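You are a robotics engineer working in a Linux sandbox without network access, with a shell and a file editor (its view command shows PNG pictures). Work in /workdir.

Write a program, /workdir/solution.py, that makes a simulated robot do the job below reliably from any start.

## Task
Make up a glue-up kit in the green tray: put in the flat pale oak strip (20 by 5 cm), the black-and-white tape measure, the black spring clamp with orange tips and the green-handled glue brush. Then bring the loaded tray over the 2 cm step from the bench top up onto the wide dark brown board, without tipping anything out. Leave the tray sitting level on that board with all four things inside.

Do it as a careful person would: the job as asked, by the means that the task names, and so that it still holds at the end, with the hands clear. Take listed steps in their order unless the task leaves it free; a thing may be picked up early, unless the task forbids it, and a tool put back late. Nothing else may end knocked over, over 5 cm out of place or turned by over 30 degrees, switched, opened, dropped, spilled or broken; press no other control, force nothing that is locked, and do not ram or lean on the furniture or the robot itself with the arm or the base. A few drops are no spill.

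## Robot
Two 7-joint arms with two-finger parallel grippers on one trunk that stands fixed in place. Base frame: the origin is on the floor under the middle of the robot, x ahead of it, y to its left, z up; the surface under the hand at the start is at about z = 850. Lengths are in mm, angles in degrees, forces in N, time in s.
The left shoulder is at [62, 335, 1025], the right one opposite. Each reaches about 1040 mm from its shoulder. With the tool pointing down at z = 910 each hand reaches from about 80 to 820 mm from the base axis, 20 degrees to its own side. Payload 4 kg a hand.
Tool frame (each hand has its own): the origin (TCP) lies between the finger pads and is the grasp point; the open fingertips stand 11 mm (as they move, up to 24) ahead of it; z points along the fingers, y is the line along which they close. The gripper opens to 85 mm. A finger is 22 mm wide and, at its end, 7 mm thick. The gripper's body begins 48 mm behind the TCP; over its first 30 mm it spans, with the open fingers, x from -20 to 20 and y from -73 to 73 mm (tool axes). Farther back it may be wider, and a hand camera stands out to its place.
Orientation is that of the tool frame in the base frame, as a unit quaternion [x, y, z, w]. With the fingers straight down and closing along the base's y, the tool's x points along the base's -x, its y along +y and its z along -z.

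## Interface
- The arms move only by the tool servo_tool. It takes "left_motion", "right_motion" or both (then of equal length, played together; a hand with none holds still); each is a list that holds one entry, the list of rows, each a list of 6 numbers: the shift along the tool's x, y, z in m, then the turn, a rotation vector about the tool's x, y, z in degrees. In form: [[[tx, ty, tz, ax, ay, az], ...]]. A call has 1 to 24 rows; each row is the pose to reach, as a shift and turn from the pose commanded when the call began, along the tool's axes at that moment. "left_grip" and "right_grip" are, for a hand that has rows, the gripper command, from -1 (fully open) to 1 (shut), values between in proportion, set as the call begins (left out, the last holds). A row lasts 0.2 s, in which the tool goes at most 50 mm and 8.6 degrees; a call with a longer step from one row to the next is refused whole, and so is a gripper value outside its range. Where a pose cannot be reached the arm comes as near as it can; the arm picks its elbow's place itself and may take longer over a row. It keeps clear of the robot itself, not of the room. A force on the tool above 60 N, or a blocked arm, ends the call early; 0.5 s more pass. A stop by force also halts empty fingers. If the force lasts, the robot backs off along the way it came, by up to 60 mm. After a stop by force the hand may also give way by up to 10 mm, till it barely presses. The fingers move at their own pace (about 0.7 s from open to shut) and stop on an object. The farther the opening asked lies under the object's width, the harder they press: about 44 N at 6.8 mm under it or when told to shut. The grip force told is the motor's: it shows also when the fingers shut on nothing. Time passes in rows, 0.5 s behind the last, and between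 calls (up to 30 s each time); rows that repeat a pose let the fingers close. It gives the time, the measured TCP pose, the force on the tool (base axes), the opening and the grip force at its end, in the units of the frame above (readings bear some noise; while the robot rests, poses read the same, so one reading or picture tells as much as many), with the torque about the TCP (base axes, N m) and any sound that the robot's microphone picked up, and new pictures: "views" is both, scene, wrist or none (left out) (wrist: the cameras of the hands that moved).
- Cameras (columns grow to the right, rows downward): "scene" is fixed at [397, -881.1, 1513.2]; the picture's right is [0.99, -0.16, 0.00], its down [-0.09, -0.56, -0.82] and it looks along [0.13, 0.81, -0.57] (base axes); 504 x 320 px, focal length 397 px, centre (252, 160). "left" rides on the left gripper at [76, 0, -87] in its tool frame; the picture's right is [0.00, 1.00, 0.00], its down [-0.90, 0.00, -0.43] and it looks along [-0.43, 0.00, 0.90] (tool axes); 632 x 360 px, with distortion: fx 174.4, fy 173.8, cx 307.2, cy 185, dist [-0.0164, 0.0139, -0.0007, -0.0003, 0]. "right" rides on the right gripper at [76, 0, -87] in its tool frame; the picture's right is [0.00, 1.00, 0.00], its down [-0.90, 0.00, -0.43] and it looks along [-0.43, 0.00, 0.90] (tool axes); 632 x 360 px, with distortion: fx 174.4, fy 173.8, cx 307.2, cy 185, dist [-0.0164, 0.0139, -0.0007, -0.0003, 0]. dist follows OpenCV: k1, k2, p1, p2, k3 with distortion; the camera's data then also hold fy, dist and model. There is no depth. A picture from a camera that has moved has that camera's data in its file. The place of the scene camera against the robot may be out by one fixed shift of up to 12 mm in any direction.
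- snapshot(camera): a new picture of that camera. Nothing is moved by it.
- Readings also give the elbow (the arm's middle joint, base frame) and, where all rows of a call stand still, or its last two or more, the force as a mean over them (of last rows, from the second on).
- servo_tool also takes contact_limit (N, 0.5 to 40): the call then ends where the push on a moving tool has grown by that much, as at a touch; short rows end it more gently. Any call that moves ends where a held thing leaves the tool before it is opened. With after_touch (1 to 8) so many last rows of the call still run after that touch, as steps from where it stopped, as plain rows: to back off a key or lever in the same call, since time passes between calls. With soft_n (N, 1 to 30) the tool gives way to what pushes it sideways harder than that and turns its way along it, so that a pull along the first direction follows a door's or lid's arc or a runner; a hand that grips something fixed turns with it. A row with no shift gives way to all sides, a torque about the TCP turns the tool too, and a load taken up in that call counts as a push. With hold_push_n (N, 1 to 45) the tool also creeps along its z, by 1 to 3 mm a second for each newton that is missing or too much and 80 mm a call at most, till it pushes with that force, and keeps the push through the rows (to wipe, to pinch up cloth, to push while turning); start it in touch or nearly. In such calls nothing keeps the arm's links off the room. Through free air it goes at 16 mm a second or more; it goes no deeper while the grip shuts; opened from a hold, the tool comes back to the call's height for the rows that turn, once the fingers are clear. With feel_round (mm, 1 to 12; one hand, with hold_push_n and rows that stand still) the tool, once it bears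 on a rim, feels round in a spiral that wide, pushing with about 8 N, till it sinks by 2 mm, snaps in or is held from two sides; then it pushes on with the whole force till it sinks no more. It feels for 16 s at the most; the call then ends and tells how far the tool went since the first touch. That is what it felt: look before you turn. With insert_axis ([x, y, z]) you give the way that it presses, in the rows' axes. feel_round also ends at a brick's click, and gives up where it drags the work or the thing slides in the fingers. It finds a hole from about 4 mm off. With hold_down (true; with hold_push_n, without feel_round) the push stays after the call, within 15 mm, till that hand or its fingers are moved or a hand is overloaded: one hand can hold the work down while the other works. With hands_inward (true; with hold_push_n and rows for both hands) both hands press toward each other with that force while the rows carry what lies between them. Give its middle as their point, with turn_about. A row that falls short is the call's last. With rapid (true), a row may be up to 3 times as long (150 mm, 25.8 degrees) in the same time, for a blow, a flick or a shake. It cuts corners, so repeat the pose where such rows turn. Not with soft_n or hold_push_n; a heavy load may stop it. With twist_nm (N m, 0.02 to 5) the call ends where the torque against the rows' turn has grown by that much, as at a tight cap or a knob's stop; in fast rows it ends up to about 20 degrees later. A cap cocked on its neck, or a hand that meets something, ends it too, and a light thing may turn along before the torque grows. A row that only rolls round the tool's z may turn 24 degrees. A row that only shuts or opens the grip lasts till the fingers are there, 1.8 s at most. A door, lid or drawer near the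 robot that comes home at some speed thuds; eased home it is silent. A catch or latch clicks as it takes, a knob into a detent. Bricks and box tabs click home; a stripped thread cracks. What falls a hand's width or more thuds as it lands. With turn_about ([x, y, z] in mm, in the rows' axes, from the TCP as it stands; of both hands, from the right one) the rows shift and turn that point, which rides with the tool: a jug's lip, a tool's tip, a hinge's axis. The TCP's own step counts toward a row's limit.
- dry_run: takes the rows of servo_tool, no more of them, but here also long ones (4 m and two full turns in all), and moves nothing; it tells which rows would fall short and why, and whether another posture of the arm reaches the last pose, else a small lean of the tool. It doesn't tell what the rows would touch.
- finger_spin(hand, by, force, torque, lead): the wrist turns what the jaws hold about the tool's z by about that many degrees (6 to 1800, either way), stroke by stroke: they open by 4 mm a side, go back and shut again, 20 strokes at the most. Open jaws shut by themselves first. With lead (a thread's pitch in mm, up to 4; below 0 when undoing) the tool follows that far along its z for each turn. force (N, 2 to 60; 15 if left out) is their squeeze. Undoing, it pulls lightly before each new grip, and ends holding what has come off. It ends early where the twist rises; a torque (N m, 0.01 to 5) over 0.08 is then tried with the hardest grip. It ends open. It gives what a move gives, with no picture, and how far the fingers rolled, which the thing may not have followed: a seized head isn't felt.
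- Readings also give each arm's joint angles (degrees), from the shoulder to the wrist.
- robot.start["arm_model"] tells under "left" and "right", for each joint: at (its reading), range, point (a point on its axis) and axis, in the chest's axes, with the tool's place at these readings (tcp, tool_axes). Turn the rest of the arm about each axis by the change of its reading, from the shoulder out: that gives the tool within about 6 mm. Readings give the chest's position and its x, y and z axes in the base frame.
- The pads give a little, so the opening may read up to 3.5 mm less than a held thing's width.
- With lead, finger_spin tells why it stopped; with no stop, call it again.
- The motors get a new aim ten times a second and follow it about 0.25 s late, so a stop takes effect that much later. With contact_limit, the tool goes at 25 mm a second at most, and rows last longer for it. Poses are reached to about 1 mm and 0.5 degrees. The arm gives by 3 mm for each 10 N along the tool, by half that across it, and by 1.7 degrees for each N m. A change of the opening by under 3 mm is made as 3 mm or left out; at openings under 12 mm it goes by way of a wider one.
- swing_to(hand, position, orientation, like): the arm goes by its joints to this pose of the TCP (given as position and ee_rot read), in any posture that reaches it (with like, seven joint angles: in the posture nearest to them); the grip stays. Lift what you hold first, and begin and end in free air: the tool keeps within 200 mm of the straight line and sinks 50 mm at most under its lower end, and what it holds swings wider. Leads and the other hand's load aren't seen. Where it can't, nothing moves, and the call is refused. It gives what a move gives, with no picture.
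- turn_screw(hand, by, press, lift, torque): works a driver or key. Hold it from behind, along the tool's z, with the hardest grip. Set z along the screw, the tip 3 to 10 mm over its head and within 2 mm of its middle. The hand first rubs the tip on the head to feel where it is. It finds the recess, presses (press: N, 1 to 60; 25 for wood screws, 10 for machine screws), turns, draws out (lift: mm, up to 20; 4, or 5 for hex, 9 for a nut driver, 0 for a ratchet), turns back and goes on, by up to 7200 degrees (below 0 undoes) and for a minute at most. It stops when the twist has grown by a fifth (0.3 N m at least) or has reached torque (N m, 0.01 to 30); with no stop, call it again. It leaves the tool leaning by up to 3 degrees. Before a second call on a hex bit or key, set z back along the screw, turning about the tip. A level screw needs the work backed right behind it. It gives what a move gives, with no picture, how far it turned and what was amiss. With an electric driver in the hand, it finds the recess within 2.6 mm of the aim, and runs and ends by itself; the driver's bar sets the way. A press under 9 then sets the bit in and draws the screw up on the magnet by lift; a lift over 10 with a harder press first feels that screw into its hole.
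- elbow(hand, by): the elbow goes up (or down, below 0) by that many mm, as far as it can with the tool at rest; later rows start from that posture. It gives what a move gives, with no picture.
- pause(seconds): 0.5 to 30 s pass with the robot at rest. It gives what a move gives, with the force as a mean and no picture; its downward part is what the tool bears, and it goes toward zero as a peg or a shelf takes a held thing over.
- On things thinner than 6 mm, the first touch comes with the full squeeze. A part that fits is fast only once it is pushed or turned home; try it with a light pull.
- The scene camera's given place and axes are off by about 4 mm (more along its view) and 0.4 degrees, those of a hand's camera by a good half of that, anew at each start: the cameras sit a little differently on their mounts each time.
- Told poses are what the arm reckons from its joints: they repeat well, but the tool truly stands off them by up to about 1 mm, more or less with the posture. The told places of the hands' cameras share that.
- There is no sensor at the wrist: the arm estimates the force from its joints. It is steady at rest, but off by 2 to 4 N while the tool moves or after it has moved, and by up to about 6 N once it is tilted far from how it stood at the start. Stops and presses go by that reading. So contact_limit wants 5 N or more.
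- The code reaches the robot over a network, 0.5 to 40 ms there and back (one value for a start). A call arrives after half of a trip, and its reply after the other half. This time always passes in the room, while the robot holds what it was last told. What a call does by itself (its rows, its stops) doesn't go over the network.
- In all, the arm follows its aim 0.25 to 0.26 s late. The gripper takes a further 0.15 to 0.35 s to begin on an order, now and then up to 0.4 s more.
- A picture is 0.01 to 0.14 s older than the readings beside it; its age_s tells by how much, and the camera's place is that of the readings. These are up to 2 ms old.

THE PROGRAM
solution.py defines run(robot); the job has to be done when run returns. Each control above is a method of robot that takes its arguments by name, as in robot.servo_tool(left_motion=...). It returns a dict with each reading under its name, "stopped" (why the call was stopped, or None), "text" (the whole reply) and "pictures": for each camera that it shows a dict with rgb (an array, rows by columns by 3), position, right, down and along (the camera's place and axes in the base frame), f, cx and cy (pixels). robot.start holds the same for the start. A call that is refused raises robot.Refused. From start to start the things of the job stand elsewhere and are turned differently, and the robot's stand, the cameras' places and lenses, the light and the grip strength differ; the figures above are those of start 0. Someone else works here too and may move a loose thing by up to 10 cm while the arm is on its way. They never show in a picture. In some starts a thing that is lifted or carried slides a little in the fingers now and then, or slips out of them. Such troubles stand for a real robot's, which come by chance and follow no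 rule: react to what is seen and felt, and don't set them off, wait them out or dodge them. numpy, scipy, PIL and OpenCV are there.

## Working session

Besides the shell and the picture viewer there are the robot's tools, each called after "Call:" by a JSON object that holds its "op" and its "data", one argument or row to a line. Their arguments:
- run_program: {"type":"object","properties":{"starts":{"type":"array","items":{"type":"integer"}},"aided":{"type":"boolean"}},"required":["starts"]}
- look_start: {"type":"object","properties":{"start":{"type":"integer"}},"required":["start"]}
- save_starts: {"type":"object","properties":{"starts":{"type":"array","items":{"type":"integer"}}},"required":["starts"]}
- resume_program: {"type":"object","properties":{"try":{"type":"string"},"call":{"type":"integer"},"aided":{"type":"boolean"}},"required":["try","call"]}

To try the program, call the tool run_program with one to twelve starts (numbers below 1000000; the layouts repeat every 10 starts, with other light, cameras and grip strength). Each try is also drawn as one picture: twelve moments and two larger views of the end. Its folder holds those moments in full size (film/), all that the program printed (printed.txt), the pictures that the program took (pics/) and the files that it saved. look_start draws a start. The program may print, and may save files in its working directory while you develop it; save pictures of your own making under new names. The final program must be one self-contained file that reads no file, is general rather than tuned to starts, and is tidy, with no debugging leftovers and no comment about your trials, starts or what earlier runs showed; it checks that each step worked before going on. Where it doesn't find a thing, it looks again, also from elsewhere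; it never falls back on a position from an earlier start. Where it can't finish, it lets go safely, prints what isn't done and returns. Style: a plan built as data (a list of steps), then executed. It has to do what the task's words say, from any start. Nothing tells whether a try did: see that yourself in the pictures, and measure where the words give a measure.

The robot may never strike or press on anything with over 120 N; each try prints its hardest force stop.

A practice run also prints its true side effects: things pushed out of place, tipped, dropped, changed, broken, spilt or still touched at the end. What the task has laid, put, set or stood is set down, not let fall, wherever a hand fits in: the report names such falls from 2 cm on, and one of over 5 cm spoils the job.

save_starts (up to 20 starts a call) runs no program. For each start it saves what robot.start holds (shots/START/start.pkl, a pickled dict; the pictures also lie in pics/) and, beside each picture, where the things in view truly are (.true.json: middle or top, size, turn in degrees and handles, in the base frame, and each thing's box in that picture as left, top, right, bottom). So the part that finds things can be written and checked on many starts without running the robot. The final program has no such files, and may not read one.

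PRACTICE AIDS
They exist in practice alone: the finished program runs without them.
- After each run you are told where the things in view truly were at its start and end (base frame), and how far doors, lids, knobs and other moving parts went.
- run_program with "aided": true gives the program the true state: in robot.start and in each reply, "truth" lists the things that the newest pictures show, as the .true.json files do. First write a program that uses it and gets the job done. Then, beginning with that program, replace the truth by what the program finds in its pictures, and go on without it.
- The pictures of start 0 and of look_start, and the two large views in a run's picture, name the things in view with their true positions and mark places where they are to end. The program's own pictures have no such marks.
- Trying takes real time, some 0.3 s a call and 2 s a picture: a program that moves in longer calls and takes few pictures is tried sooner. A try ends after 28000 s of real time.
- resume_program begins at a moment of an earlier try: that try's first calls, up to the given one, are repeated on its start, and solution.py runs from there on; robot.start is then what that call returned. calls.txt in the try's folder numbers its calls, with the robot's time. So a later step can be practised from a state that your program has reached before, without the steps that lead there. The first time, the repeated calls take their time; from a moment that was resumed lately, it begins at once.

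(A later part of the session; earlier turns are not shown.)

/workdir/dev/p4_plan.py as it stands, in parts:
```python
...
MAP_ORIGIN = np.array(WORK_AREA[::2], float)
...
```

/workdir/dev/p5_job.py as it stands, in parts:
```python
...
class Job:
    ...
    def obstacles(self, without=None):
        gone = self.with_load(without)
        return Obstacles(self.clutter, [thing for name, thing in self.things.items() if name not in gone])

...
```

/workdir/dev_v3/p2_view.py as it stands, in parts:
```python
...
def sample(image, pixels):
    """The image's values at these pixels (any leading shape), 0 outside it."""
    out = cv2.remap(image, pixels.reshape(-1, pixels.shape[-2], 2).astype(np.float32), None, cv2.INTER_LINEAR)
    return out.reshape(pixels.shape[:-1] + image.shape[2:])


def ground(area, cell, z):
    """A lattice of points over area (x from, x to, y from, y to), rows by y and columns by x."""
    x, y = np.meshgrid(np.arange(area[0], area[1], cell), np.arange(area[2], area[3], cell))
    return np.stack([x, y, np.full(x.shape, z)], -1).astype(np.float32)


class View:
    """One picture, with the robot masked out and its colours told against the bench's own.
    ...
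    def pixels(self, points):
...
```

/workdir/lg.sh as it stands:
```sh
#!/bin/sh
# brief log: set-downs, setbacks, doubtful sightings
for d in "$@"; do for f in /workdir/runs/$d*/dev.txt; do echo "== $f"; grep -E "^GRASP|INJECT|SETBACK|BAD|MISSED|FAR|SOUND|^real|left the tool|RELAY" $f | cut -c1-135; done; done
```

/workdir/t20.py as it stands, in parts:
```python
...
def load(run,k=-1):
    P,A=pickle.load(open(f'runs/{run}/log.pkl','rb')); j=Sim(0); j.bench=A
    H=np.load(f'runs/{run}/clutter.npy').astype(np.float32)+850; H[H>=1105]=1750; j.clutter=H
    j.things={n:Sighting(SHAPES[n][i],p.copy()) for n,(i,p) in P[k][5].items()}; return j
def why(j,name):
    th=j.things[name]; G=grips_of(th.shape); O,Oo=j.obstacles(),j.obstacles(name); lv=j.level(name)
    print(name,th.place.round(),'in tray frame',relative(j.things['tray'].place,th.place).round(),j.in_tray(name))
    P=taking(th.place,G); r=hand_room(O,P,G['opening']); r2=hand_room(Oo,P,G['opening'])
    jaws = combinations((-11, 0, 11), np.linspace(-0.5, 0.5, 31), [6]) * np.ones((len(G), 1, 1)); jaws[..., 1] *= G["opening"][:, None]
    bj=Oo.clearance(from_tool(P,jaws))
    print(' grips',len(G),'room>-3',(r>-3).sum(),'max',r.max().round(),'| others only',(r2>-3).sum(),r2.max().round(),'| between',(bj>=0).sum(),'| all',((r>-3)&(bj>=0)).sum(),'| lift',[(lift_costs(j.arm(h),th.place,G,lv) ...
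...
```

Call:
{"op": "run_program", "data": {
  "starts": [254,260,261,262,263,264,265,266,268,269,274,277],
  "aided": true
}}

```text
start 254: the program ran to its end; ended at 269 s after 151 calls; force stops 0; side effects: none; picture: runs/041_start254/film.png
truly, at the start (base frame, mm): oak offcut middle [572.0, 360.0, 859.0], turned -105.0 degrees; green order tray middle [361.0, -323.0, 875.0], turned 103.0 degrees; glue brush middle [345.0, 199.0, 856.0], turned -179.0 degrees; spring clamp middle [318.0, -47.0, 862.0], turned 164.0 degrees; tape measure middle [532.0, -117.0, 883.0], turned 88.0 degrees; short walnut board middle [843.0, -365.0, 861.0], turned -179.0 degrees; pencil middle [463.0, 12.0, 928.0], turned 120.0 degrees; pencil middle [449.0, -11.0, 928.0], turned 180.0 degrees; pencil middle [491.0, 12.0, 928.0], turned 60.0 degrees; pencil middle [463.0, -34.0, 928.0], turned -120.0 degrees; pencil middle [505.0, -11.0, 928.0], turned 0.0 degrees; pencil middle [491.0, -34.0, 928.0], turned -60.0 degrees; pencil cup middle [477.0, -11.0, 893.0], turned 0.0 degrees; g clamp middle [653.0, 50.0, 863.0], turned 25.0 degrees
truly, at the end (base frame, mm): oak offcut middle [851.0, -306.0, 885.0], turned 0.0 degrees; green order tray middle [852.0, -357.0, 897.0], turned 180.0 degrees; glue brush middle [856.0, -313.0, 900.0], turned -180.0 degrees; spring clamp middle [888.0, -402.0, 888.0], turned 178.0 degrees; tape measure middle [775.0, -379.0, 909.0], turned -90.0 degrees; short walnut board middle [843.0, -365.0, 861.0], turned -179.0 degrees
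Done: the tray stands on the board with all four things in it.

start 260: the program ran to its end; ended at 314 s after 152 calls; force stops 0; side effects: none; picture: runs/041_start260/film.png
truly, at the start (base frame, mm): oak offcut middle [599.0, 201.0, 859.0], turned 5.0 degrees; green order tray middle [390.0, -154.0, 875.0], turned -1.0 degrees; glue brush middle [444.0, 323.0, 856.0], turned -166.0 degrees; spring clamp middle [299.0, 115.0, 862.0], turned -103.0 degrees; tape measure middle [735.0, -44.0, 883.0], turned 168.0 degrees; short walnut board middle [850.0, -275.0, 861.0], turned -160.0 degrees; pencil middle [430.0, 62.0, 928.0], turned 120.0 degrees; pencil middle [458.0, 62.0, 928.0], turned 60.0 degrees; pencil middle [416.0, 39.0, 928.0], turned 180.0 degrees; pencil middle [472.0, 39.0, 928.0], turned 0.0 degrees; pencil middle [430.0, 16.0, 928.0], turned -120.0 degrees; pencil middle [458.0, 16.0, 928.0], turned -60.0 degrees; pencil cup middle [444.0, 39.0, 893.0], turned 0.0 degrees; g clamp middle [620.0, 100.0, 863.0], turned 25.0 degrees
truly, at the end (base frame, mm): oak offcut middle [876.0, -322.0, 885.0], turned -152.0 degrees; green order tray middle [851.0, -277.0, 897.0], turned -152.0 degrees; glue brush middle [869.0, -317.0, 900.0], turned 28.0 degrees; spring clamp middle [805.0, -249.0, 888.0], turned 27.0 degrees; tape measure middle [910.0, -221.0, 909.0], turned -62.0 degrees; short walnut board middle [850.0, -275.0, 861.0], turned -160.0 degrees
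Done: the tray stands on the board with all four things in it.

start 261: the program ran to its end; ended at 495 s after 232 calls; force stops 0; side effects: none; picture: runs/041_start261/film.png
truly, at the start (base frame, mm): oak offcut middle [630.0, 277.0, 859.0], turned 5.0 degrees; green order tray middle [577.0, -211.0, 875.0], turned 95.0 degrees; glue brush middle [428.0, 377.0, 856.0], turned -62.0 degrees; spring clamp middle [309.0, 39.0, 862.0], turned -171.0 degrees; tape measure middle [711.0, -17.0, 883.0], turned 33.0 degrees; short walnut board middle [862.0, -70.0, 861.0], turned -85.0 degrees; pencil middle [460.0, 138.0, 928.0], turned 120.0 degrees; pencil middle [446.0, 115.0, 928.0], turned 180.0 degrees; pencil middle [488.0, 138.0, 928.0], turned 60.0 degrees; pencil middle [460.0, 92.0, 928.0], turned -120.0 degrees; pencil middle [502.0, 115.0, 928.0], turned 0.0 degrees; pencil middle [488.0, 92.0, 928.0], turned -60.0 degrees; pencil cup middle [474.0, 115.0, 893.0], turned 0.0 degrees; g clamp middle [650.0, 176.0, 863.0], turned 25.0 degrees
truly, at the end (base frame, mm): oak offcut middle [908.0, -79.0, 885.0], turned -99.0 degrees; green order tray middle [864.0, -69.0, 897.0], turned 79.0 degrees; glue brush middle [908.0, -80.0, 900.0], turned -101.0 degrees; spring clamp middle [860.0, -50.0, 888.0], turned -103.0 degrees; tape measure middle [827.0, -143.0, 909.0], turned -5.0 degrees; short walnut board middle [862.0, -70.0, 861.0], turned -85.0 degrees
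Setback while trying to put the oak strip in the tray: a finger met something on the way to the strip
Setback while trying to put the oak strip in the tray: a finger met something on the way to the strip
Setback while trying to put the oak strip in the tray: a finger met something on the way to the strip
Setback while trying to bring the tray up onto the board: stopped in row 5 (left hand): the held thing left the tool; the commanded pose is now the measured one
Done: the tray stands on the board with all four things in it.

start 262: the program ran to its end; ended at 466 s after 233 calls; force stops 0; side effects: none; picture: runs/041_start262/film.png
truly, at the start (base frame, mm): oak offcut middle [630.0, 96.0, 859.0], turned 5.0 degrees; green order tray middle [616.0, -343.0, 875.0], turned 149.0 degrees; glue brush middle [406.0, 217.0, 856.0], turned 132.0 degrees; spring clamp middle [360.0, -12.0, 862.0], turned -100.0 degrees; tape measure middle [682.0, -138.0, 883.0], turned -158.0 degrees; short walnut board middle [950.0, -155.0, 861.0], turned 89.0 degrees; pencil middle [460.0, -43.0, 928.0], turned 120.0 degrees; pencil middle [446.0, -66.0, 928.0], turned 180.0 degrees; pencil middle [488.0, -43.0, 928.0], turned 60.0 degrees; pencil middle [460.0, -89.0, 928.0], turned -120.0 degrees; pencil middle [488.0, -89.0, 928.0], turned -60.0 degrees; pencil middle [502.0, -66.0, 928.0], turned 0.0 degrees; pencil cup middle [474.0, -66.0, 893.0], turned 0.0 degrees; g clamp middle [650.0, -5.0, 863.0], turned 25.0 degrees
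truly, at the end (base frame, mm): oak offcut middle [896.0, -140.0, 885.0], turned -114.0 degrees; green order tray middle [944.0, -159.0, 897.0], turned -114.0 degrees; glue brush middle [901.0, -144.0, 900.0], turned -114.0 degrees; spring clamp middle [957.0, -137.0, 888.0], turned 66.0 degrees; tape measure middle [933.0, -237.0, 909.0], turned 155.0 degrees; short walnut board middle [950.0, -155.0, 861.0], turned 89.0 degrees
Setback while trying to put the oak strip in the tray: a finger met something on the way to the strip
Setback while trying to put the oak strip in the tray: neither hand can bring the strip to its place
Setback while trying to put the tape measure in the tray: stopped in row 8 (right hand): the held thing left the tool; the commanded pose is now the measured one
Done: the tray stands on the board with all four things in it.

start 263: the program ran to its end; ended at 281 s after 144 calls; force stops 0; side effects: none; picture: runs/041_start263/film.png
truly, at the start (base frame, mm): oak offcut middle [541.0, 443.0, 859.0], turned 102.0 degrees; green order tray middle [527.0, -178.0, 875.0], turned -73.0 degrees; glue brush middle [417.0, 400.0, 856.0], turned 66.0 degrees; spring clamp middle [337.0, 86.0, 862.0], turned 138.0 degrees; tape measure middle [758.0, 30.0, 883.0], turned 88.0 degrees; short walnut board middle [921.0, -41.0, 861.0], turned -101.0 degrees; pencil middle [460.0, 130.0, 928.0], turned 120.0 degrees; pencil middle [446.0, 107.0, 928.0], turned 180.0 degrees; pencil middle [488.0, 130.0, 928.0], turned 60.0 degrees; pencil middle [460.0, 84.0, 928.0], turned -120.0 degrees; pencil middle [502.0, 107.0, 928.0], turned 0.0 degrees; pencil middle [488.0, 84.0, 928.0], turned -60.0 degrees; pencil cup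 middle [474.0, 107.0, 893.0], turned 0.0 degrees; g clamp middle [650.0, 168.0, 863.0], turned 25.0 degrees
truly, at the end (base frame, mm): oak offcut middle [965.0, -71.0, 885.0], turned 64.0 degrees; green order tray middle [920.0, -45.0, 897.0], turned -116.0 degrees; glue brush middle [960.0, -64.0, 900.0], turned 64.0 degrees; spring clamp middle [883.0, -13.0, 888.0], turned 64.0 degrees; tape measure middle [865.0, -121.0, 909.0], turned -25.0 degrees; short walnut board middle [921.0, -41.0, 861.0], turned -101.0 degrees
Done: the tray stands on the board with all four things in it.

start 264: the program ran to its end; ended at 274 s after 143 calls; force stops 0; side effects: none; picture: runs/041_start264/film.png
truly, at the start (base frame, mm): oak offcut middle [572.0, 360.0, 859.0], turned -105.0 degrees; green order tray middle [361.0, -323.0, 875.0], turned 103.0 degrees; glue brush middle [345.0, 199.0, 856.0], turned -179.0 degrees; spring clamp middle [318.0, -47.0, 862.0], turned 164.0 degrees; tape measure middle [532.0, -117.0, 883.0], turned 88.0 degrees; short walnut board middle [843.0, -365.0, 861.0], turned -179.0 degrees; pencil middle [463.0, 12.0, 928.0], turned 120.0 degrees; pencil middle [449.0, -11.0, 928.0], turned 180.0 degrees; pencil middle [463.0, -34.0, 928.0], turned -120.0 degrees; pencil middle [491.0, 12.0, 928.0], turned 60.0 degrees; pencil middle [491.0, -34.0, 928.0], turned -60.0 degrees; pencil middle [505.0, -11.0, 928.0], turned 0.0 degrees; pencil cup middle [477.0, -11.0, 893.0], turned 0.0 degrees; g clamp middle [653.0, 50.0, 863.0], turned 25.0 degrees
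truly, at the end (base frame, mm): oak offcut middle [840.0, -313.0, 885.0], turned -179.0 degrees; green order tray middle [845.0, -365.0, 897.0], turned 1.0 degrees; glue brush middle [845.0, -320.0, 900.0], turned -179.0 degrees; spring clamp middle [873.0, -408.0, 888.0], turned -177.0 degrees; tape measure middle [769.0, -388.0, 909.0], turned 91.0 degrees; short walnut board middle [843.0, -365.0, 861.0], turned -179.0 degrees
Done: the tray stands on the board with all four things in it.

start 265: the program ran to its end; ended at 542 s after 242 calls; force stops 0; side effects: none; picture: runs/041_start265/film.png
truly, at the start (base frame, mm): oak offcut middle [575.0, 372.0, 859.0], turned 90.0 degrees; green order tray middle [381.0, -197.0, 875.0], turned 106.0 degrees; glue brush middle [374.0, 329.0, 856.0], turned -152.0 degrees; spring clamp middle [312.0, 153.0, 862.0], turned 55.0 degrees; tape measure middle [588.0, -70.0, 883.0], turned -127.0 degrees; short walnut board middle [843.0, -208.0, 861.0], turned -105.0 degrees; pencil middle [496.0, 90.0, 928.0], turned 180.0 degrees; pencil middle [510.0, 113.0, 928.0], turned 120.0 degrees; pencil middle [510.0, 67.0, 928.0], turned -120.0 degrees; pencil middle [538.0, 113.0, 928.0], turned 60.0 degrees; pencil middle [538.0, 67.0, 928.0], turned -60.0 degrees; pencil middle [552.0, 90.0, 928.0], turned 0.0 degrees; pencil cup middle [524.0, 90.0, 893.0], turned 0.0 degrees
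truly, at the end (base frame, mm): oak offcut middle [902.0, -223.0, 885.0], turned -105.0 degrees; green order tray middle [852.0, -211.0, 897.0], turned -105.0 degrees; glue brush middle [895.0, -225.0, 900.0], turned 75.0 degrees; spring clamp middle [842.0, -239.0, 888.0], turned -111.0 degrees; tape measure middle [848.0, -132.0, 909.0], turned -15.0 degrees; short walnut board middle [843.0, -208.0, 861.0], turned -105.0 degrees
Setback while trying to find the things on the bench: not found: strip
Setback while trying to put the glue brush in the tray: the brush is not between the fingers as planned
Setback while trying to put the glue brush in the tray: stopped in row 6 (left hand): the held thing left the tool; the commanded pose is now the measured one
Done: the tray stands on the board with all four things in it.

start 266: the program ran to its end; ended at 296 s after 154 calls; force stops 0; side effects: none; picture: runs/041_start266/film.png
truly, at the start (base frame, mm): oak offcut middle [680.0, 272.0, 859.0], turned 5.0 degrees; green order tray middle [435.0, -234.0, 875.0], turned -117.0 degrees; glue brush middle [382.0, 269.0, 856.0], turned 43.0 degrees; spring clamp middle [265.0, 106.0, 864.0], turned -63.0 degrees; tape measure middle [582.0, -3.0, 883.0], turned 4.0 degrees; short walnut board middle [908.0, -163.0, 861.0], turned 11.0 degrees; pencil middle [510.0, 88.0, 928.0], turned -120.0 degrees; pencil middle [496.0, 111.0, 928.0], turned 180.0 degrees; pencil middle [538.0, 88.0, 928.0], turned -60.0 degrees; pencil middle [510.0, 134.0, 928.0], turned 120.0 degrees; pencil middle [552.0, 111.0, 928.0], turned 0.0 degrees; pencil middle [538.0, 134.0, 928.0], turned 60.0 degrees; pencil cup middle [524.0, 111.0, 893.0],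 turned 0.0 degrees
truly, at the end (base frame, mm): oak offcut middle [904.0, -106.0, 885.0], turned 10.0 degrees; green order tray middle [912.0, -157.0, 897.0], turned -170.0 degrees; glue brush middle [905.0, -113.0, 900.0], turned 10.0 degrees; spring clamp middle [895.0, -207.0, 888.0], turned -169.0 degrees; tape measure middle [991.0, -166.0, 909.0], turned 100.0 degrees; short walnut board middle [908.0, -163.0, 861.0], turned 11.0 degrees
Done: the tray stands on the board with all four things in it.

start 268: the program ran to its end; ended at 333 s after 166 calls; force stops 0; side effects: none; picture: runs/041_start268/film.png
truly, at the start (base frame, mm): oak offcut middle [630.0, 192.0, 859.0], turned 5.0 degrees; green order tray middle [372.0, -146.0, 875.0], turned 92.0 degrees; glue brush middle [494.0, 267.0, 856.0], turned 5.0 degrees; spring clamp middle [347.0, 159.0, 862.0], turned 129.0 degrees; tape measure middle [605.0, -66.0, 883.0], turned 56.0 degrees; short walnut board middle [870.0, -109.0, 861.0], turned 88.0 degrees; pencil middle [460.0, 7.0, 928.0], turned -120.0 degrees; pencil middle [446.0, 30.0, 928.0], turned 180.0 degrees; pencil middle [488.0, 7.0, 928.0], turned -60.0 degrees; pencil middle [460.0, 53.0, 928.0], turned 120.0 degrees; pencil middle [502.0, 30.0, 928.0], turned 0.0 degrees; pencil middle [488.0, 53.0, 928.0], turned 60.0 degrees; pencil cup middle [474.0, 30.0, 893.0], turned 0.0 degrees
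truly, at the end (base frame, mm): oak offcut middle [915.0, -114.0, 885.0], turned 73.0 degrees; green order tray middle [864.0, -108.0, 897.0], turned -107.0 degrees; glue brush middle [906.0, -117.0, 900.0], turned -108.0 degrees; spring clamp middle [851.0, -135.0, 888.0], turned -106.0 degrees; tape measure middle [864.0, -27.0, 909.0], turned -17.0 degrees; short walnut board middle [870.0, -109.0, 861.0], turned 88.0 degrees
Setback while trying to put the oak strip in the tray: a finger met something on the way to the strip
Done: the tray stands on the board with all four things in it.

start 269: the program ran to its end; ended at 294 s after 104 calls; force stops 0; side effects: none; picture: runs/041_start269/film.png
truly, at the start (base frame, mm): oak offcut middle [630.0, 190.0, 859.0], turned 5.0 degrees; green order tray middle [398.0, -217.0, 875.0], turned 27.0 degrees; glue brush middle [330.0, 322.0, 856.0], turned 179.0 degrees; spring clamp middle [265.0, 159.0, 862.0], turned 52.0 degrees; tape measure middle [624.0, -62.0, 883.0], turned 30.0 degrees; short walnut board middle [812.0, -288.0, 861.0], turned -150.0 degrees; pencil middle [460.0, 52.0, 928.0], turned 120.0 degrees; pencil middle [488.0, 52.0, 928.0], turned 60.0 degrees; pencil middle [446.0, 29.0, 928.0], turned 180.0 degrees; pencil middle [502.0, 29.0, 928.0], turned 0.0 degrees; pencil middle [460.0, 6.0, 928.0], turned -120.0 degrees; pencil middle [488.0, 6.0, 928.0], turned -60.0 degrees; pencil cup middle [474.0, 29.0, 893.0], turned 0.0 degrees; g clamp middle [650.0, 90.0, 863.0], turned 25.0 degrees
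truly, at the end (base frame, mm): oak offcut middle [333.0, 108.0, 859.0], turned 57.0 degrees; green order tray middle [398.0, -217.0, 875.0], turned 27.0 degrees; glue brush middle [330.0, 322.0, 856.0], turned 179.0 degrees; spring clamp middle [265.0, 159.0, 862.0], turned 52.0 degrees; tape measure middle [624.0, -62.0, 883.0], turned 30.0 degrees; short walnut board middle [812.0, -288.0, 861.0], turned -150.0 degrees
Setback while trying to put the oak strip in the tray: stopped in row 19 (left hand): the held thing left the tool; the commanded pose is now the measured one
Setback while trying to put the oak strip in the tray: neither hand can bring the strip to its place
Setback while trying to put the oak strip in the tray: neither hand can bring the strip to its place
Setback while trying to put the oak strip in the tray: neither hand can bring the strip to its place
Setback while trying to put the oak strip in the tray: neither hand can bring the strip to its place
Setback while trying to put the oak strip in the tray: neither hand can bring the strip to its place
Setback while trying to put the oak strip in the tray: neither hand can bring the strip to its place
Not done: put the oak strip in the tray
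Not done: put the tape measure in the tray
Not done: put the spring clamp in the tray
Not done: put the glue brush in the tray
Not done: bring the tray up onto the board
Not done: take the hands clear and look at the result

start 274: the program ran to its end; ended at 330 s after 169 calls; force stops 0; side effects: none; picture: runs/041_start274/film.png
truly, at the start (base frame, mm): oak offcut middle [572.0, 360.0, 859.0], turned -105.0 degrees; green order tray middle [361.0, -323.0, 875.0], turned 103.0 degrees; glue brush middle [345.0, 199.0, 856.0], turned -179.0 degrees; spring clamp middle [318.0, -47.0, 862.0], turned 164.0 degrees; tape measure middle [532.0, -117.0, 883.0], turned 88.0 degrees; short walnut board middle [843.0, -365.0, 861.0], turned -179.0 degrees; pencil middle [463.0, 12.0, 928.0], turned 120.0 degrees; pencil middle [449.0, -11.0, 928.0], turned 180.0 degrees; pencil middle [491.0, 12.0, 928.0], turned 60.0 degrees; pencil middle [463.0, -34.0, 928.0], turned -120.0 degrees; pencil middle [505.0, -11.0, 928.0], turned 0.0 degrees; pencil middle [491.0, -34.0, 928.0], turned -60.0 degrees; pencil cup middle [477.0, -11.0, 893.0], turned 0.0 degrees; g clamp middle [653.0, 50.0, 863.0], turned 25.0 degrees
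truly, at the end (base frame, mm): oak offcut middle [841.0, -418.0, 885.0], turned 1.0 degrees; green order tray middle [844.0, -367.0, 897.0], turned -179.0 degrees; glue brush middle [848.0, -411.0, 900.0], turned 1.0 degrees; spring clamp middle [811.0, -363.0, 888.0], turned 178.0 degrees; tape measure middle [922.0, -340.0, 909.0], turned -89.0 degrees; short walnut board middle [843.0, -365.0, 861.0], turned -179.0 degrees
Setback while trying to put the oak strip in the tray: stopped in row 8 (left hand): the held thing left the tool; the commanded pose is now the measured one
Done: the tray stands on the board with all four things in it.

start 277: the program ran to its end; ended at 280 s after 145 calls; force stops 0; side effects: none; picture: runs/041_start277/film.png
truly, at the start (base frame, mm): oak offcut middle [630.0, 316.0, 859.0], turned 102.0 degrees; green order tray middle [450.0, -274.0, 875.0], turned 97.0 degrees; glue brush middle [417.0, 321.0, 856.0], turned 148.0 degrees; spring clamp middle [379.0, 107.0, 862.0], turned 33.0 degrees; tape measure middle [654.0, -110.0, 883.0], turned -7.0 degrees; short walnut board middle [888.0, -234.0, 861.0], turned 112.0 degrees; pencil middle [510.0, 73.0, 928.0], turned 120.0 degrees; pencil middle [496.0, 50.0, 928.0], turned 180.0 degrees; pencil middle [538.0, 73.0, 928.0], turned 60.0 degrees; pencil middle [510.0, 27.0, 928.0], turned -120.0 degrees; pencil middle [552.0, 50.0, 928.0], turned 0.0 degrees; pencil middle [538.0, 27.0, 928.0], turned -60.0 degrees; pencil cup middle [524.0, 50.0, 893.0], turned 0.0 degrees; g clamp middle [700.0, 111.0, 863.0], turned 25.0 degrees
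truly, at the end (base frame, mm): oak offcut middle [940.0, -204.0, 885.0], turned 121.0 degrees; green order tray middle [896.0, -229.0, 897.0], turned 121.0 degrees; glue brush middle [930.0, -202.0, 900.0], turned -58.0 degrees; spring clamp middle [871.0, -198.0, 888.0], turned -59.0 degrees; tape measure middle [918.0, -306.0, 909.0], turned 31.0 degrees; short walnut board middle [888.0, -234.0, 861.0], turned 112.0 degrees
Done: the tray stands on the board with all four things in it.
```

```bash
cd /workdir; ./lg.sh 041 | grep -v "^GRASP" | cut -c1-120
```

```text
== /workdir/runs/041_start254/dev.txt
    locate tape MISSED 0 at 535,-116,850,86 q0.43 s1.9 moved 0 err 0.8,-3.3,0.0,-2.1
    locate board ok 0 at 850,-358,850,0.3 q0.62 s0.7 moved 4 err -6.7,-6.4,0.0,-0.7 BAD
    locate board ok 0 at 852,-358,850,-0.0 q0.61 s0.7 moved 3 err -9.3,-6.8,0.0,-1.0 BAD
    locate tray ok 0 at 863,-352,872,-180 q0.69 s1.0 moved 10 err -11,-4.9,0.0,0.2 BAD
real 586 cpu 39 MB 299
== /workdir/runs/041_start260/dev.txt
    locate tape MISSED 0 at 735,-42,850,-12 q0.52 s2.0 moved 0 err 0.0,-1.5,0.0,0.5
    locate board MISSED 0 at 852,-276,850,20 q0.61 s0.7 moved 0 err -1.4,1.4,0.0,0.1
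real 640 cpu 48 MB 299
== /workdir/runs/041_start261/dev.txt
SETBACK in grasp a finger met something on the way to the strip
SETBACK in grasp a finger met something on the way to the strip
SETBACK in grasp a finger met something on the way to the strip
    locate board ok 0 at 867,-64,850,95 q0.63 s1.0 moved 5 err -5.4,5.9,0.0,-0.2 BAD
  #193 t413.8 servo l 503,-204,941,90,-45,-6.5 m21 gap 0.0 F 0.2,0.3,-0.7 J 22,-27,-33,22,78  STOP  the held thing left 
SETBACK in grasp stopped in row 5 (left hand): the held thing left the tool; the commanded pose is now the measured one
    locate board ok 0 at 867,-65,850,95 q0.62 s1.0 moved 4 err -4.4,5.8,0.0,-0.3 BAD
    locate tape ok 0 at 839,-143,876,-27 q0.47 s0.8 moved 10 err 11,0.8,-0.5,-22 BAD
    locate tray ok 0 at 873,-66,872,80 q0.70 s1.0 moved 8 err 4.3,-8.1,0.0,1.1 BAD
real 1076 cpu 102 MB 339
== /workdir/runs/041_start262/dev.txt
SETBACK in grasp a finger met something on the way to the strip
SETBACK in approach neither hand can bring the strip to its place
CARRY strip left grip -30,0.0,24,180,0.0 open 62 goal 528,108,850,30 RELAY
SET_DOWN strip left grip -30,0.0,24,180,0.0 open 62 goal 528,108,850,30 RELAY
    locate tape MISSED 0 at 681,-137,850,23 q0.53 s2.0 moved 0 err 0.3,-1.4,0.0,1.1
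  #118 t253.9 servo r 681,-138,981,-157,-0.2,-0.1 m22 gap 0.0 F -0.3,-1.6,-1.8 J 17,-0.9,0.6,92,5.7  STOP  the held thin
SETBACK in grasp stopped in row 8 (right hand): the held thing left the tool; the commanded pose is now the measured one
    locate tape MISSED 0 at 676,-146,850,9.6 q0.51 s2.0 moved 0 err 0.8,-1.6,0.0,0.6
real 1030 cpu 94 MB 322
== /workdir/runs/041_start263/dev.txt
    locate tray ok 0 at 923,-52,872,64 q0.75 s1.0 moved 10 err 4.8,5.8,0.0,-0.1 BAD
real 601 cpu 43 MB 298
== /workdir/runs/041_start264/dev.txt
    locate tape MISSED 0 at 534,-117,850,87 q0.44 s1.8 moved 0 err -0.3,-1.8,0.0,-1.4
    locate tape MISSED 0 at 764,-390,876,90 q0.64 s1.4 moved 0 err -1.8,4.9,-0.5,-0.8
real 541 cpu 42 MB 299
== /workdir/runs/041_start265/dev.txt
    locate strip MISSED
    locate tape MISSED
    locate strip MISSED
    locate tape MISSED
    locate strip MISSED
    locate strip MISSED
    locate strip MISSED
    locate strip MISSED
    locate tape MISSED 0 at 586,-71,850,53 q0.37 s2.0 moved 0 err 2.1,-1.4,0.0,0.3
    locate brush ok 0 at 313,298,850,27 q0.63 s1.2 moved 69 err 68,-1.4,0.0,179 BAD
SETBACK in grasp the brush is not between the fingers as planned
  #179 t407.4 servo l 397,340,942,28,-0.0,-0.1 m12 gap 0.0 F 1.4,-1.1,-1.4 J -4.7,-3.0,0.6,54,154  STOP  the held thing 
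SETBACK in grasp stopped in row 6 (left hand): the held thing left the tool; the commanded pose is now the measured one
    locate board ok 0 at 850,-210,850,75 q0.66 s1.0 moved 8 err 0.0,7.6,0.0,-0.2 BAD
    locate board ok 0 at 851,-210,850,75 q0.69 s0.4 moved 1 err 0.3,8.5,0.0,-0.2 BAD
    locate board ok 0 at 851,-210,850,75 q0.64 s0.4 moved 0 err 0.3,8.5,0.0,-0.2 BAD
    locate tray ok 0 at 862,-209,872,-105 q0.70 s1.0 moved 12 err -4.8,9.5,0.0,-0.0 BAD
real 1209 cpu 116 MB 500
== /workdir/runs/041_start266/dev.txt
    locate tape ok 0 at 582,-2.7,850,12 q0.42 s4.1 err -0.2,0.3,0.0,7.6 BAD
    locate tape MISSED 0 at 582,-1.4,850,6.0 q0.46 s2.0 moved 0 err -0.1,1.6,0.0,2.0
real 618 cpu 39 MB 304
== /workdir/runs/041_start268/dev.txt
SETBACK in grasp a finger met something on the way to the strip
    locate tape ok 0 at 595,-60,850,88 q0.27 s0.9 moved 10 err -1.1,12,0.0,32 BAD
    locate board ok 0 at 876,-112,850,88 q0.73 s1.0 moved 5 err -3.1,-6.4,0.0,-0.1 BAD
    locate tray ok 0 at 872,-110,872,-107 q0.78 s1.0 moved 12 err -0.2,8.7,0.0,-0.5 BAD
real 705 cpu 59 MB 305
== /workdir/runs/041_start269/dev.txt
  #23 t62.4 servo l 306,83,964,-132,-0.2,0.2 m46 gap 37.2 F -0.4,0.2,-0.9 J 47,1.8,-0.2,58,-93  STOP  the held thing lef
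SETBACK in carry stopped in row 19 (left hand): the held thing left the tool; the commanded pose is now the measured one
SETBACK in approach neither hand can bring the strip to its place
SETBACK in approach neither hand can bring the strip to its place
SETBACK in approach neither hand can bring the strip to its place
SETBACK in approach neither hand can bring the strip to its place
SETBACK in approach neither hand can bring the strip to its place
SETBACK in approach neither hand can bring the strip to its place
real 618 cpu 113 MB 335
== /workdir/runs/041_start274/dev.txt
  #22 t58.4 servo l 575,360,968,75,-15,0.2 m35 gap 39.2 F -2.5,0.7,-0.9 J -12,-2.0,-12,79,119  STOP  the held thing left
SETBACK in grasp stopped in row 8 (left hand): the held thing left the tool; the commanded pose is now the measured one
    locate strip ok 0 at 315,-358,854,103 q0.80 s1.0 moved 49 err 28,1.5,-0.5,0.2 BAD
    locate tape MISSED 0 at 534,-114,850,86 q0.43 s1.5 moved 0 err 2.7,-1.4,0.0,-2.1
    locate tray ok 0 at 853,-364,872,-179 q0.72 s1.0 moved 8 err -8.7,-3.1,0.0,0.1 BAD
real 660 cpu 57 MB 310
== /workdir/runs/041_start277/dev.txt
    locate board ok 0 at 894,-228,850,113 q0.59 s0.5 moved 4 err 3.5,-7.9,0.0,0.9 BAD
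    locate tape ok 0 at 916,-306,876,-157 q0.44 s2.0 moved 7 err -2.1,1.3,-0.5,-7.7 BAD
    locate tray ok 0 at 903,-226,872,121 q0.77 s1.0 moved 10 err -0.8,-7.3,0.0,0.1 BAD
real 553 cpu 42 MB 304
```

```bash
cd /workdir && for s in 261 262 268; do echo == $s; grep -E "^GRASP strip|locate strip|limit STOP|^SETBACK|RELAY" runs/041_start$s/dev.txt | sed -E 's/ J [^ ]*//; s/limit STOP.*/STOP/' | cut -c1-120 | awk '/^GRASP tape/{exit} 1' | head -17; done; python3 - <<'E'
from t20 import *
j=load('041_start269'); why(j,'strip')
def heat(j,c,r=150):
    O=j.obstacles(); im=np.stack([np.clip((O.heights-850)*4,0,255)]*3,-1).astype(np.uint8); im[...,2]=np.clip((j.clutter-850)*8,0,255)
    x,y=((np.array(c)-MAP_ORIGIN)/2).astype(int); return cv2.resize(im[y-r//2:y+r//2,x-r//2:x+r//2][::-1],(320,320),interpolation=0)
def top(run,c,k,r=150):
    P,A=pickle.load(open(f'runs/{run}/log.pkl','rb')); n,cam,pic,*_=P[k]; v=View(pic,[]); g=ground((c[0]-r,c[0]+r,c[1]-r,c[1]+r),2*r/320,862)
    return cv2.resize(sample(pic['rgb'],v.pixels(g))[::-1,:,::-1],(320,320))
a=[];b=[]
for run,c,k,kk in (('041_start269',(333,108),-1,-3),('041_start261',(630,230),6,5),('041_start262',(630,60),6,5),('041_start268',(630,150),6,5)):
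    a.append(heat(load(run,k),c)); b.append(top(run,c,kk))
cv2.imwrite('v/m.png',np.vstack([np.hstack(a),np.hstack(b)]))
E
```

```text
== 261
    locate strip ok 0 at 630,278,850,4.7 q0.52 s5.0 err 0.1,1.5,0.0,-0.3
    locate strip ok 0 at 630,278,850,5.0 q0.54 s1.7 moved 0 err 0.1,1.0,0.0,-0.0
GRASP strip left grip -3.4,0.0,26,180,-15 open 62 goal 566,-209,854,-85 
  #18 t56.1 servo l 623,278,888,-175,-15,-0.3 m27 gap 62.4 F -0.9,1.1,0.8 STOP
SETBACK in grasp a finger met something on the way to the strip
    locate strip ok 0 at 685,307,850,4.7 q0.50 s4.2 moved 62 err 0.8,1.7,0.0,0.7
    locate strip ok 0 at 685,306,850,4.7 q0.52 s1.8 moved 1 err 0.8,0.9,0.0,0.7
GRASP strip left grip -33,0.0,26,180,-15 open 72 goal 566,-213,854,-85 
  #39 t104.3 servo l 650,302,882,-175,-15,-0.2 m28 gap 72.5 F -2.1,0.1,0.9 STOP
SETBACK in grasp a finger met something on the way to the strip
    locate strip ok 0 at 685,307,850,4.7 q0.50 s4.3 moved 1 err 0.9,2.2,0.0,0.7
    locate strip ok 0 at 685,305,850,4.7 q0.56 s1.5 moved 2 err 1.2,0.1,0.0,0.7
GRASP strip left grip -22,0.0,24,180,0.0 open 72 goal 608,28,850,30 RELAY
  #60 t153.5 servo l 663,302,886,-175,0.1,-0.3 m45 gap 72.8 F -1.6,0.1,2.4 STOP
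SETBACK in grasp a finger met something on the way to the strip
    locate strip ok 0 at 684,307,850,4.7 q0.50 s4.3 moved 2 err 0.5,2.0,0.0,0.7
    locate strip ok 0 at 685,306,850,4.7 q0.52 s1.8 moved 1 err 0.9,0.6,0.0,0.7
== 262
    locate strip ok 0 at 631,95,850,5.5 q0.55 s4.1 err 0.6,-0.7,0.0,0.5
    locate strip ok 0 at 629,98,850,5.2 q0.61 s2.0 moved 2 err -0.5,1.5,0.0,0.2
GRASP strip right grip -3.4,0.0,26,180,-15 open 62 goal 611,-354,854,-32 
  #18 t56.0 servo r 624,98,888,-175,-15,-0.4 m50 gap 62.4 F -1.7,-0.6,2.5 STOP
SETBACK in grasp a finger met something on the way to the strip
    locate strip ok 0 at 672,129,850,0.7 q0.56 s4.1 moved 53 err 1.3,-1.0,0.0,-0.3
SETBACK in approach neither hand can bring the strip to its place
    locate strip ok 0 at 672,129,850,0.7 q0.56 s4.1 moved 0 err 0.8,-1.0,0.0,-0.3
    locate strip ok 0 at 672,129,850,1.0 q0.64 s2.0 moved 0 err 0.8,-1.0,0.0,-0.0
GRASP strip left grip -30,0.0,24,180,0.0 open 62 goal 528,108,850,30 RELAY
    locate strip ok 0 at 672,130,850,1.0 q0.67 s1.4 moved 1 err 1.3,-0.5,0.0,-0.0
CARRY strip left grip -30,0.0,24,180,0.0 open 62 goal 528,108,850,30 RELAY
SET_DOWN strip left grip -30,0.0,24,180,0.0 open 62 goal 528,108,850,30 RELAY
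  #58 t149.1 servo l 502,93,875,-150,-0.1,-0.1 m43 gap 50.1 F -0.1,1.2,-0.5 STOP
    locate strip ok 0 at 527,108,850,30 q0.61 s2.0 moved 1 err -0.1,-0.4,0.0,0.0
    locate strip ok 0 at 526,109,850,30 q0.61 s2.0 moved 2 err -0.6,1.4,0.0,0.0
GRASP strip right grip 0.0,0.0,24,180,0.0 open 72 goal 620,-331,854,148 
== 268
    locate strip ok 0 at 632,194,850,5.4 q0.51 s4.6 err 2.3,1.4,0.0,0.4
    locate strip ok 0 at 632,194,850,5.0 q0.56 s2.0 moved 1 err 1.9,1.9,0.0,-0.0
GRASP strip left grip 0.0,0.0,24,180,0.0 open 62 goal 361,-151,854,92 
  #18 t52.3 servo l 632,193,886,-175,-0.0,-0.3 m47 gap 62.8 F -0.8,0.7,3.4 STOP
SETBACK in grasp a finger met something on the way to the strip
    locate strip ok 0 at 719,207,850,5.2 q0.54 s4.0 moved 88 err 2.7,0.8,0.0,1.2
    locate strip ok 0 at 718,208,850,4.5 q0.57 s2.0 moved 1 err 2.3,2.1,0.0,0.5
GRASP strip left grip 7.5,0.0,24,180,0.0 open 62 goal 361,-147,854,-88 
    locate strip ok 0 at 717,208,850,4.5 q0.61 s1.3 moved 1 err 0.9,1.7,0.0,0.5
  #51 t122.4 servo l 362,-154,884,92,-0.1,-0.1 m46 gap 50.0 F -0.2,-0.2,1.4 STOP
  #52 t123.6 servo l 362,-154,884,92,-0.1,0.4 m46 gap 50.0 F 0.1,0.0,1.2 STOP
    locate strip ok 0 at 363,-145,854,-88 q0.63 s1.7 moved 1 err -0.8,2.6,-0.5,0.1
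    locate strip ok 0 at 318,-147,854,-89 q0.77 s1.8 moved 41 err -0.0,2.4,-0.5,-0.7
  #85 t183.9 servo r 393,-221,901,-178,0.1,0.3 m35 gap 32.0 F -0.2,1.8,-2.5 STOP
    locate strip ok 0 at 316,-147,854,-89 q0.67 s1.6 moved 0 err 0.3,-0.2,-0.5,-0.8
  #109 t223.2 servo l 393,-93,880,92,-0.2,-0.2 m47 gap 58.0 F 0.8,1.3,0.7 STOP
    locate strip ok 0 at 318,-147,854,-88 q0.74 s2.0 moved 1 err 0.0,2.4,-0.5,0.1
strip [335. 110. 850.  57.   0.   0.] in tray frame [ 93. 320.   0.  30.   0.   0.] False
 grips 288 room>-3 0 max -6.0 | others only 0 -6.0 | between 140 | all 0 | lift [np.int64(238), np.int64(72)] picks [np.int64(0), np.int64(0)]
```

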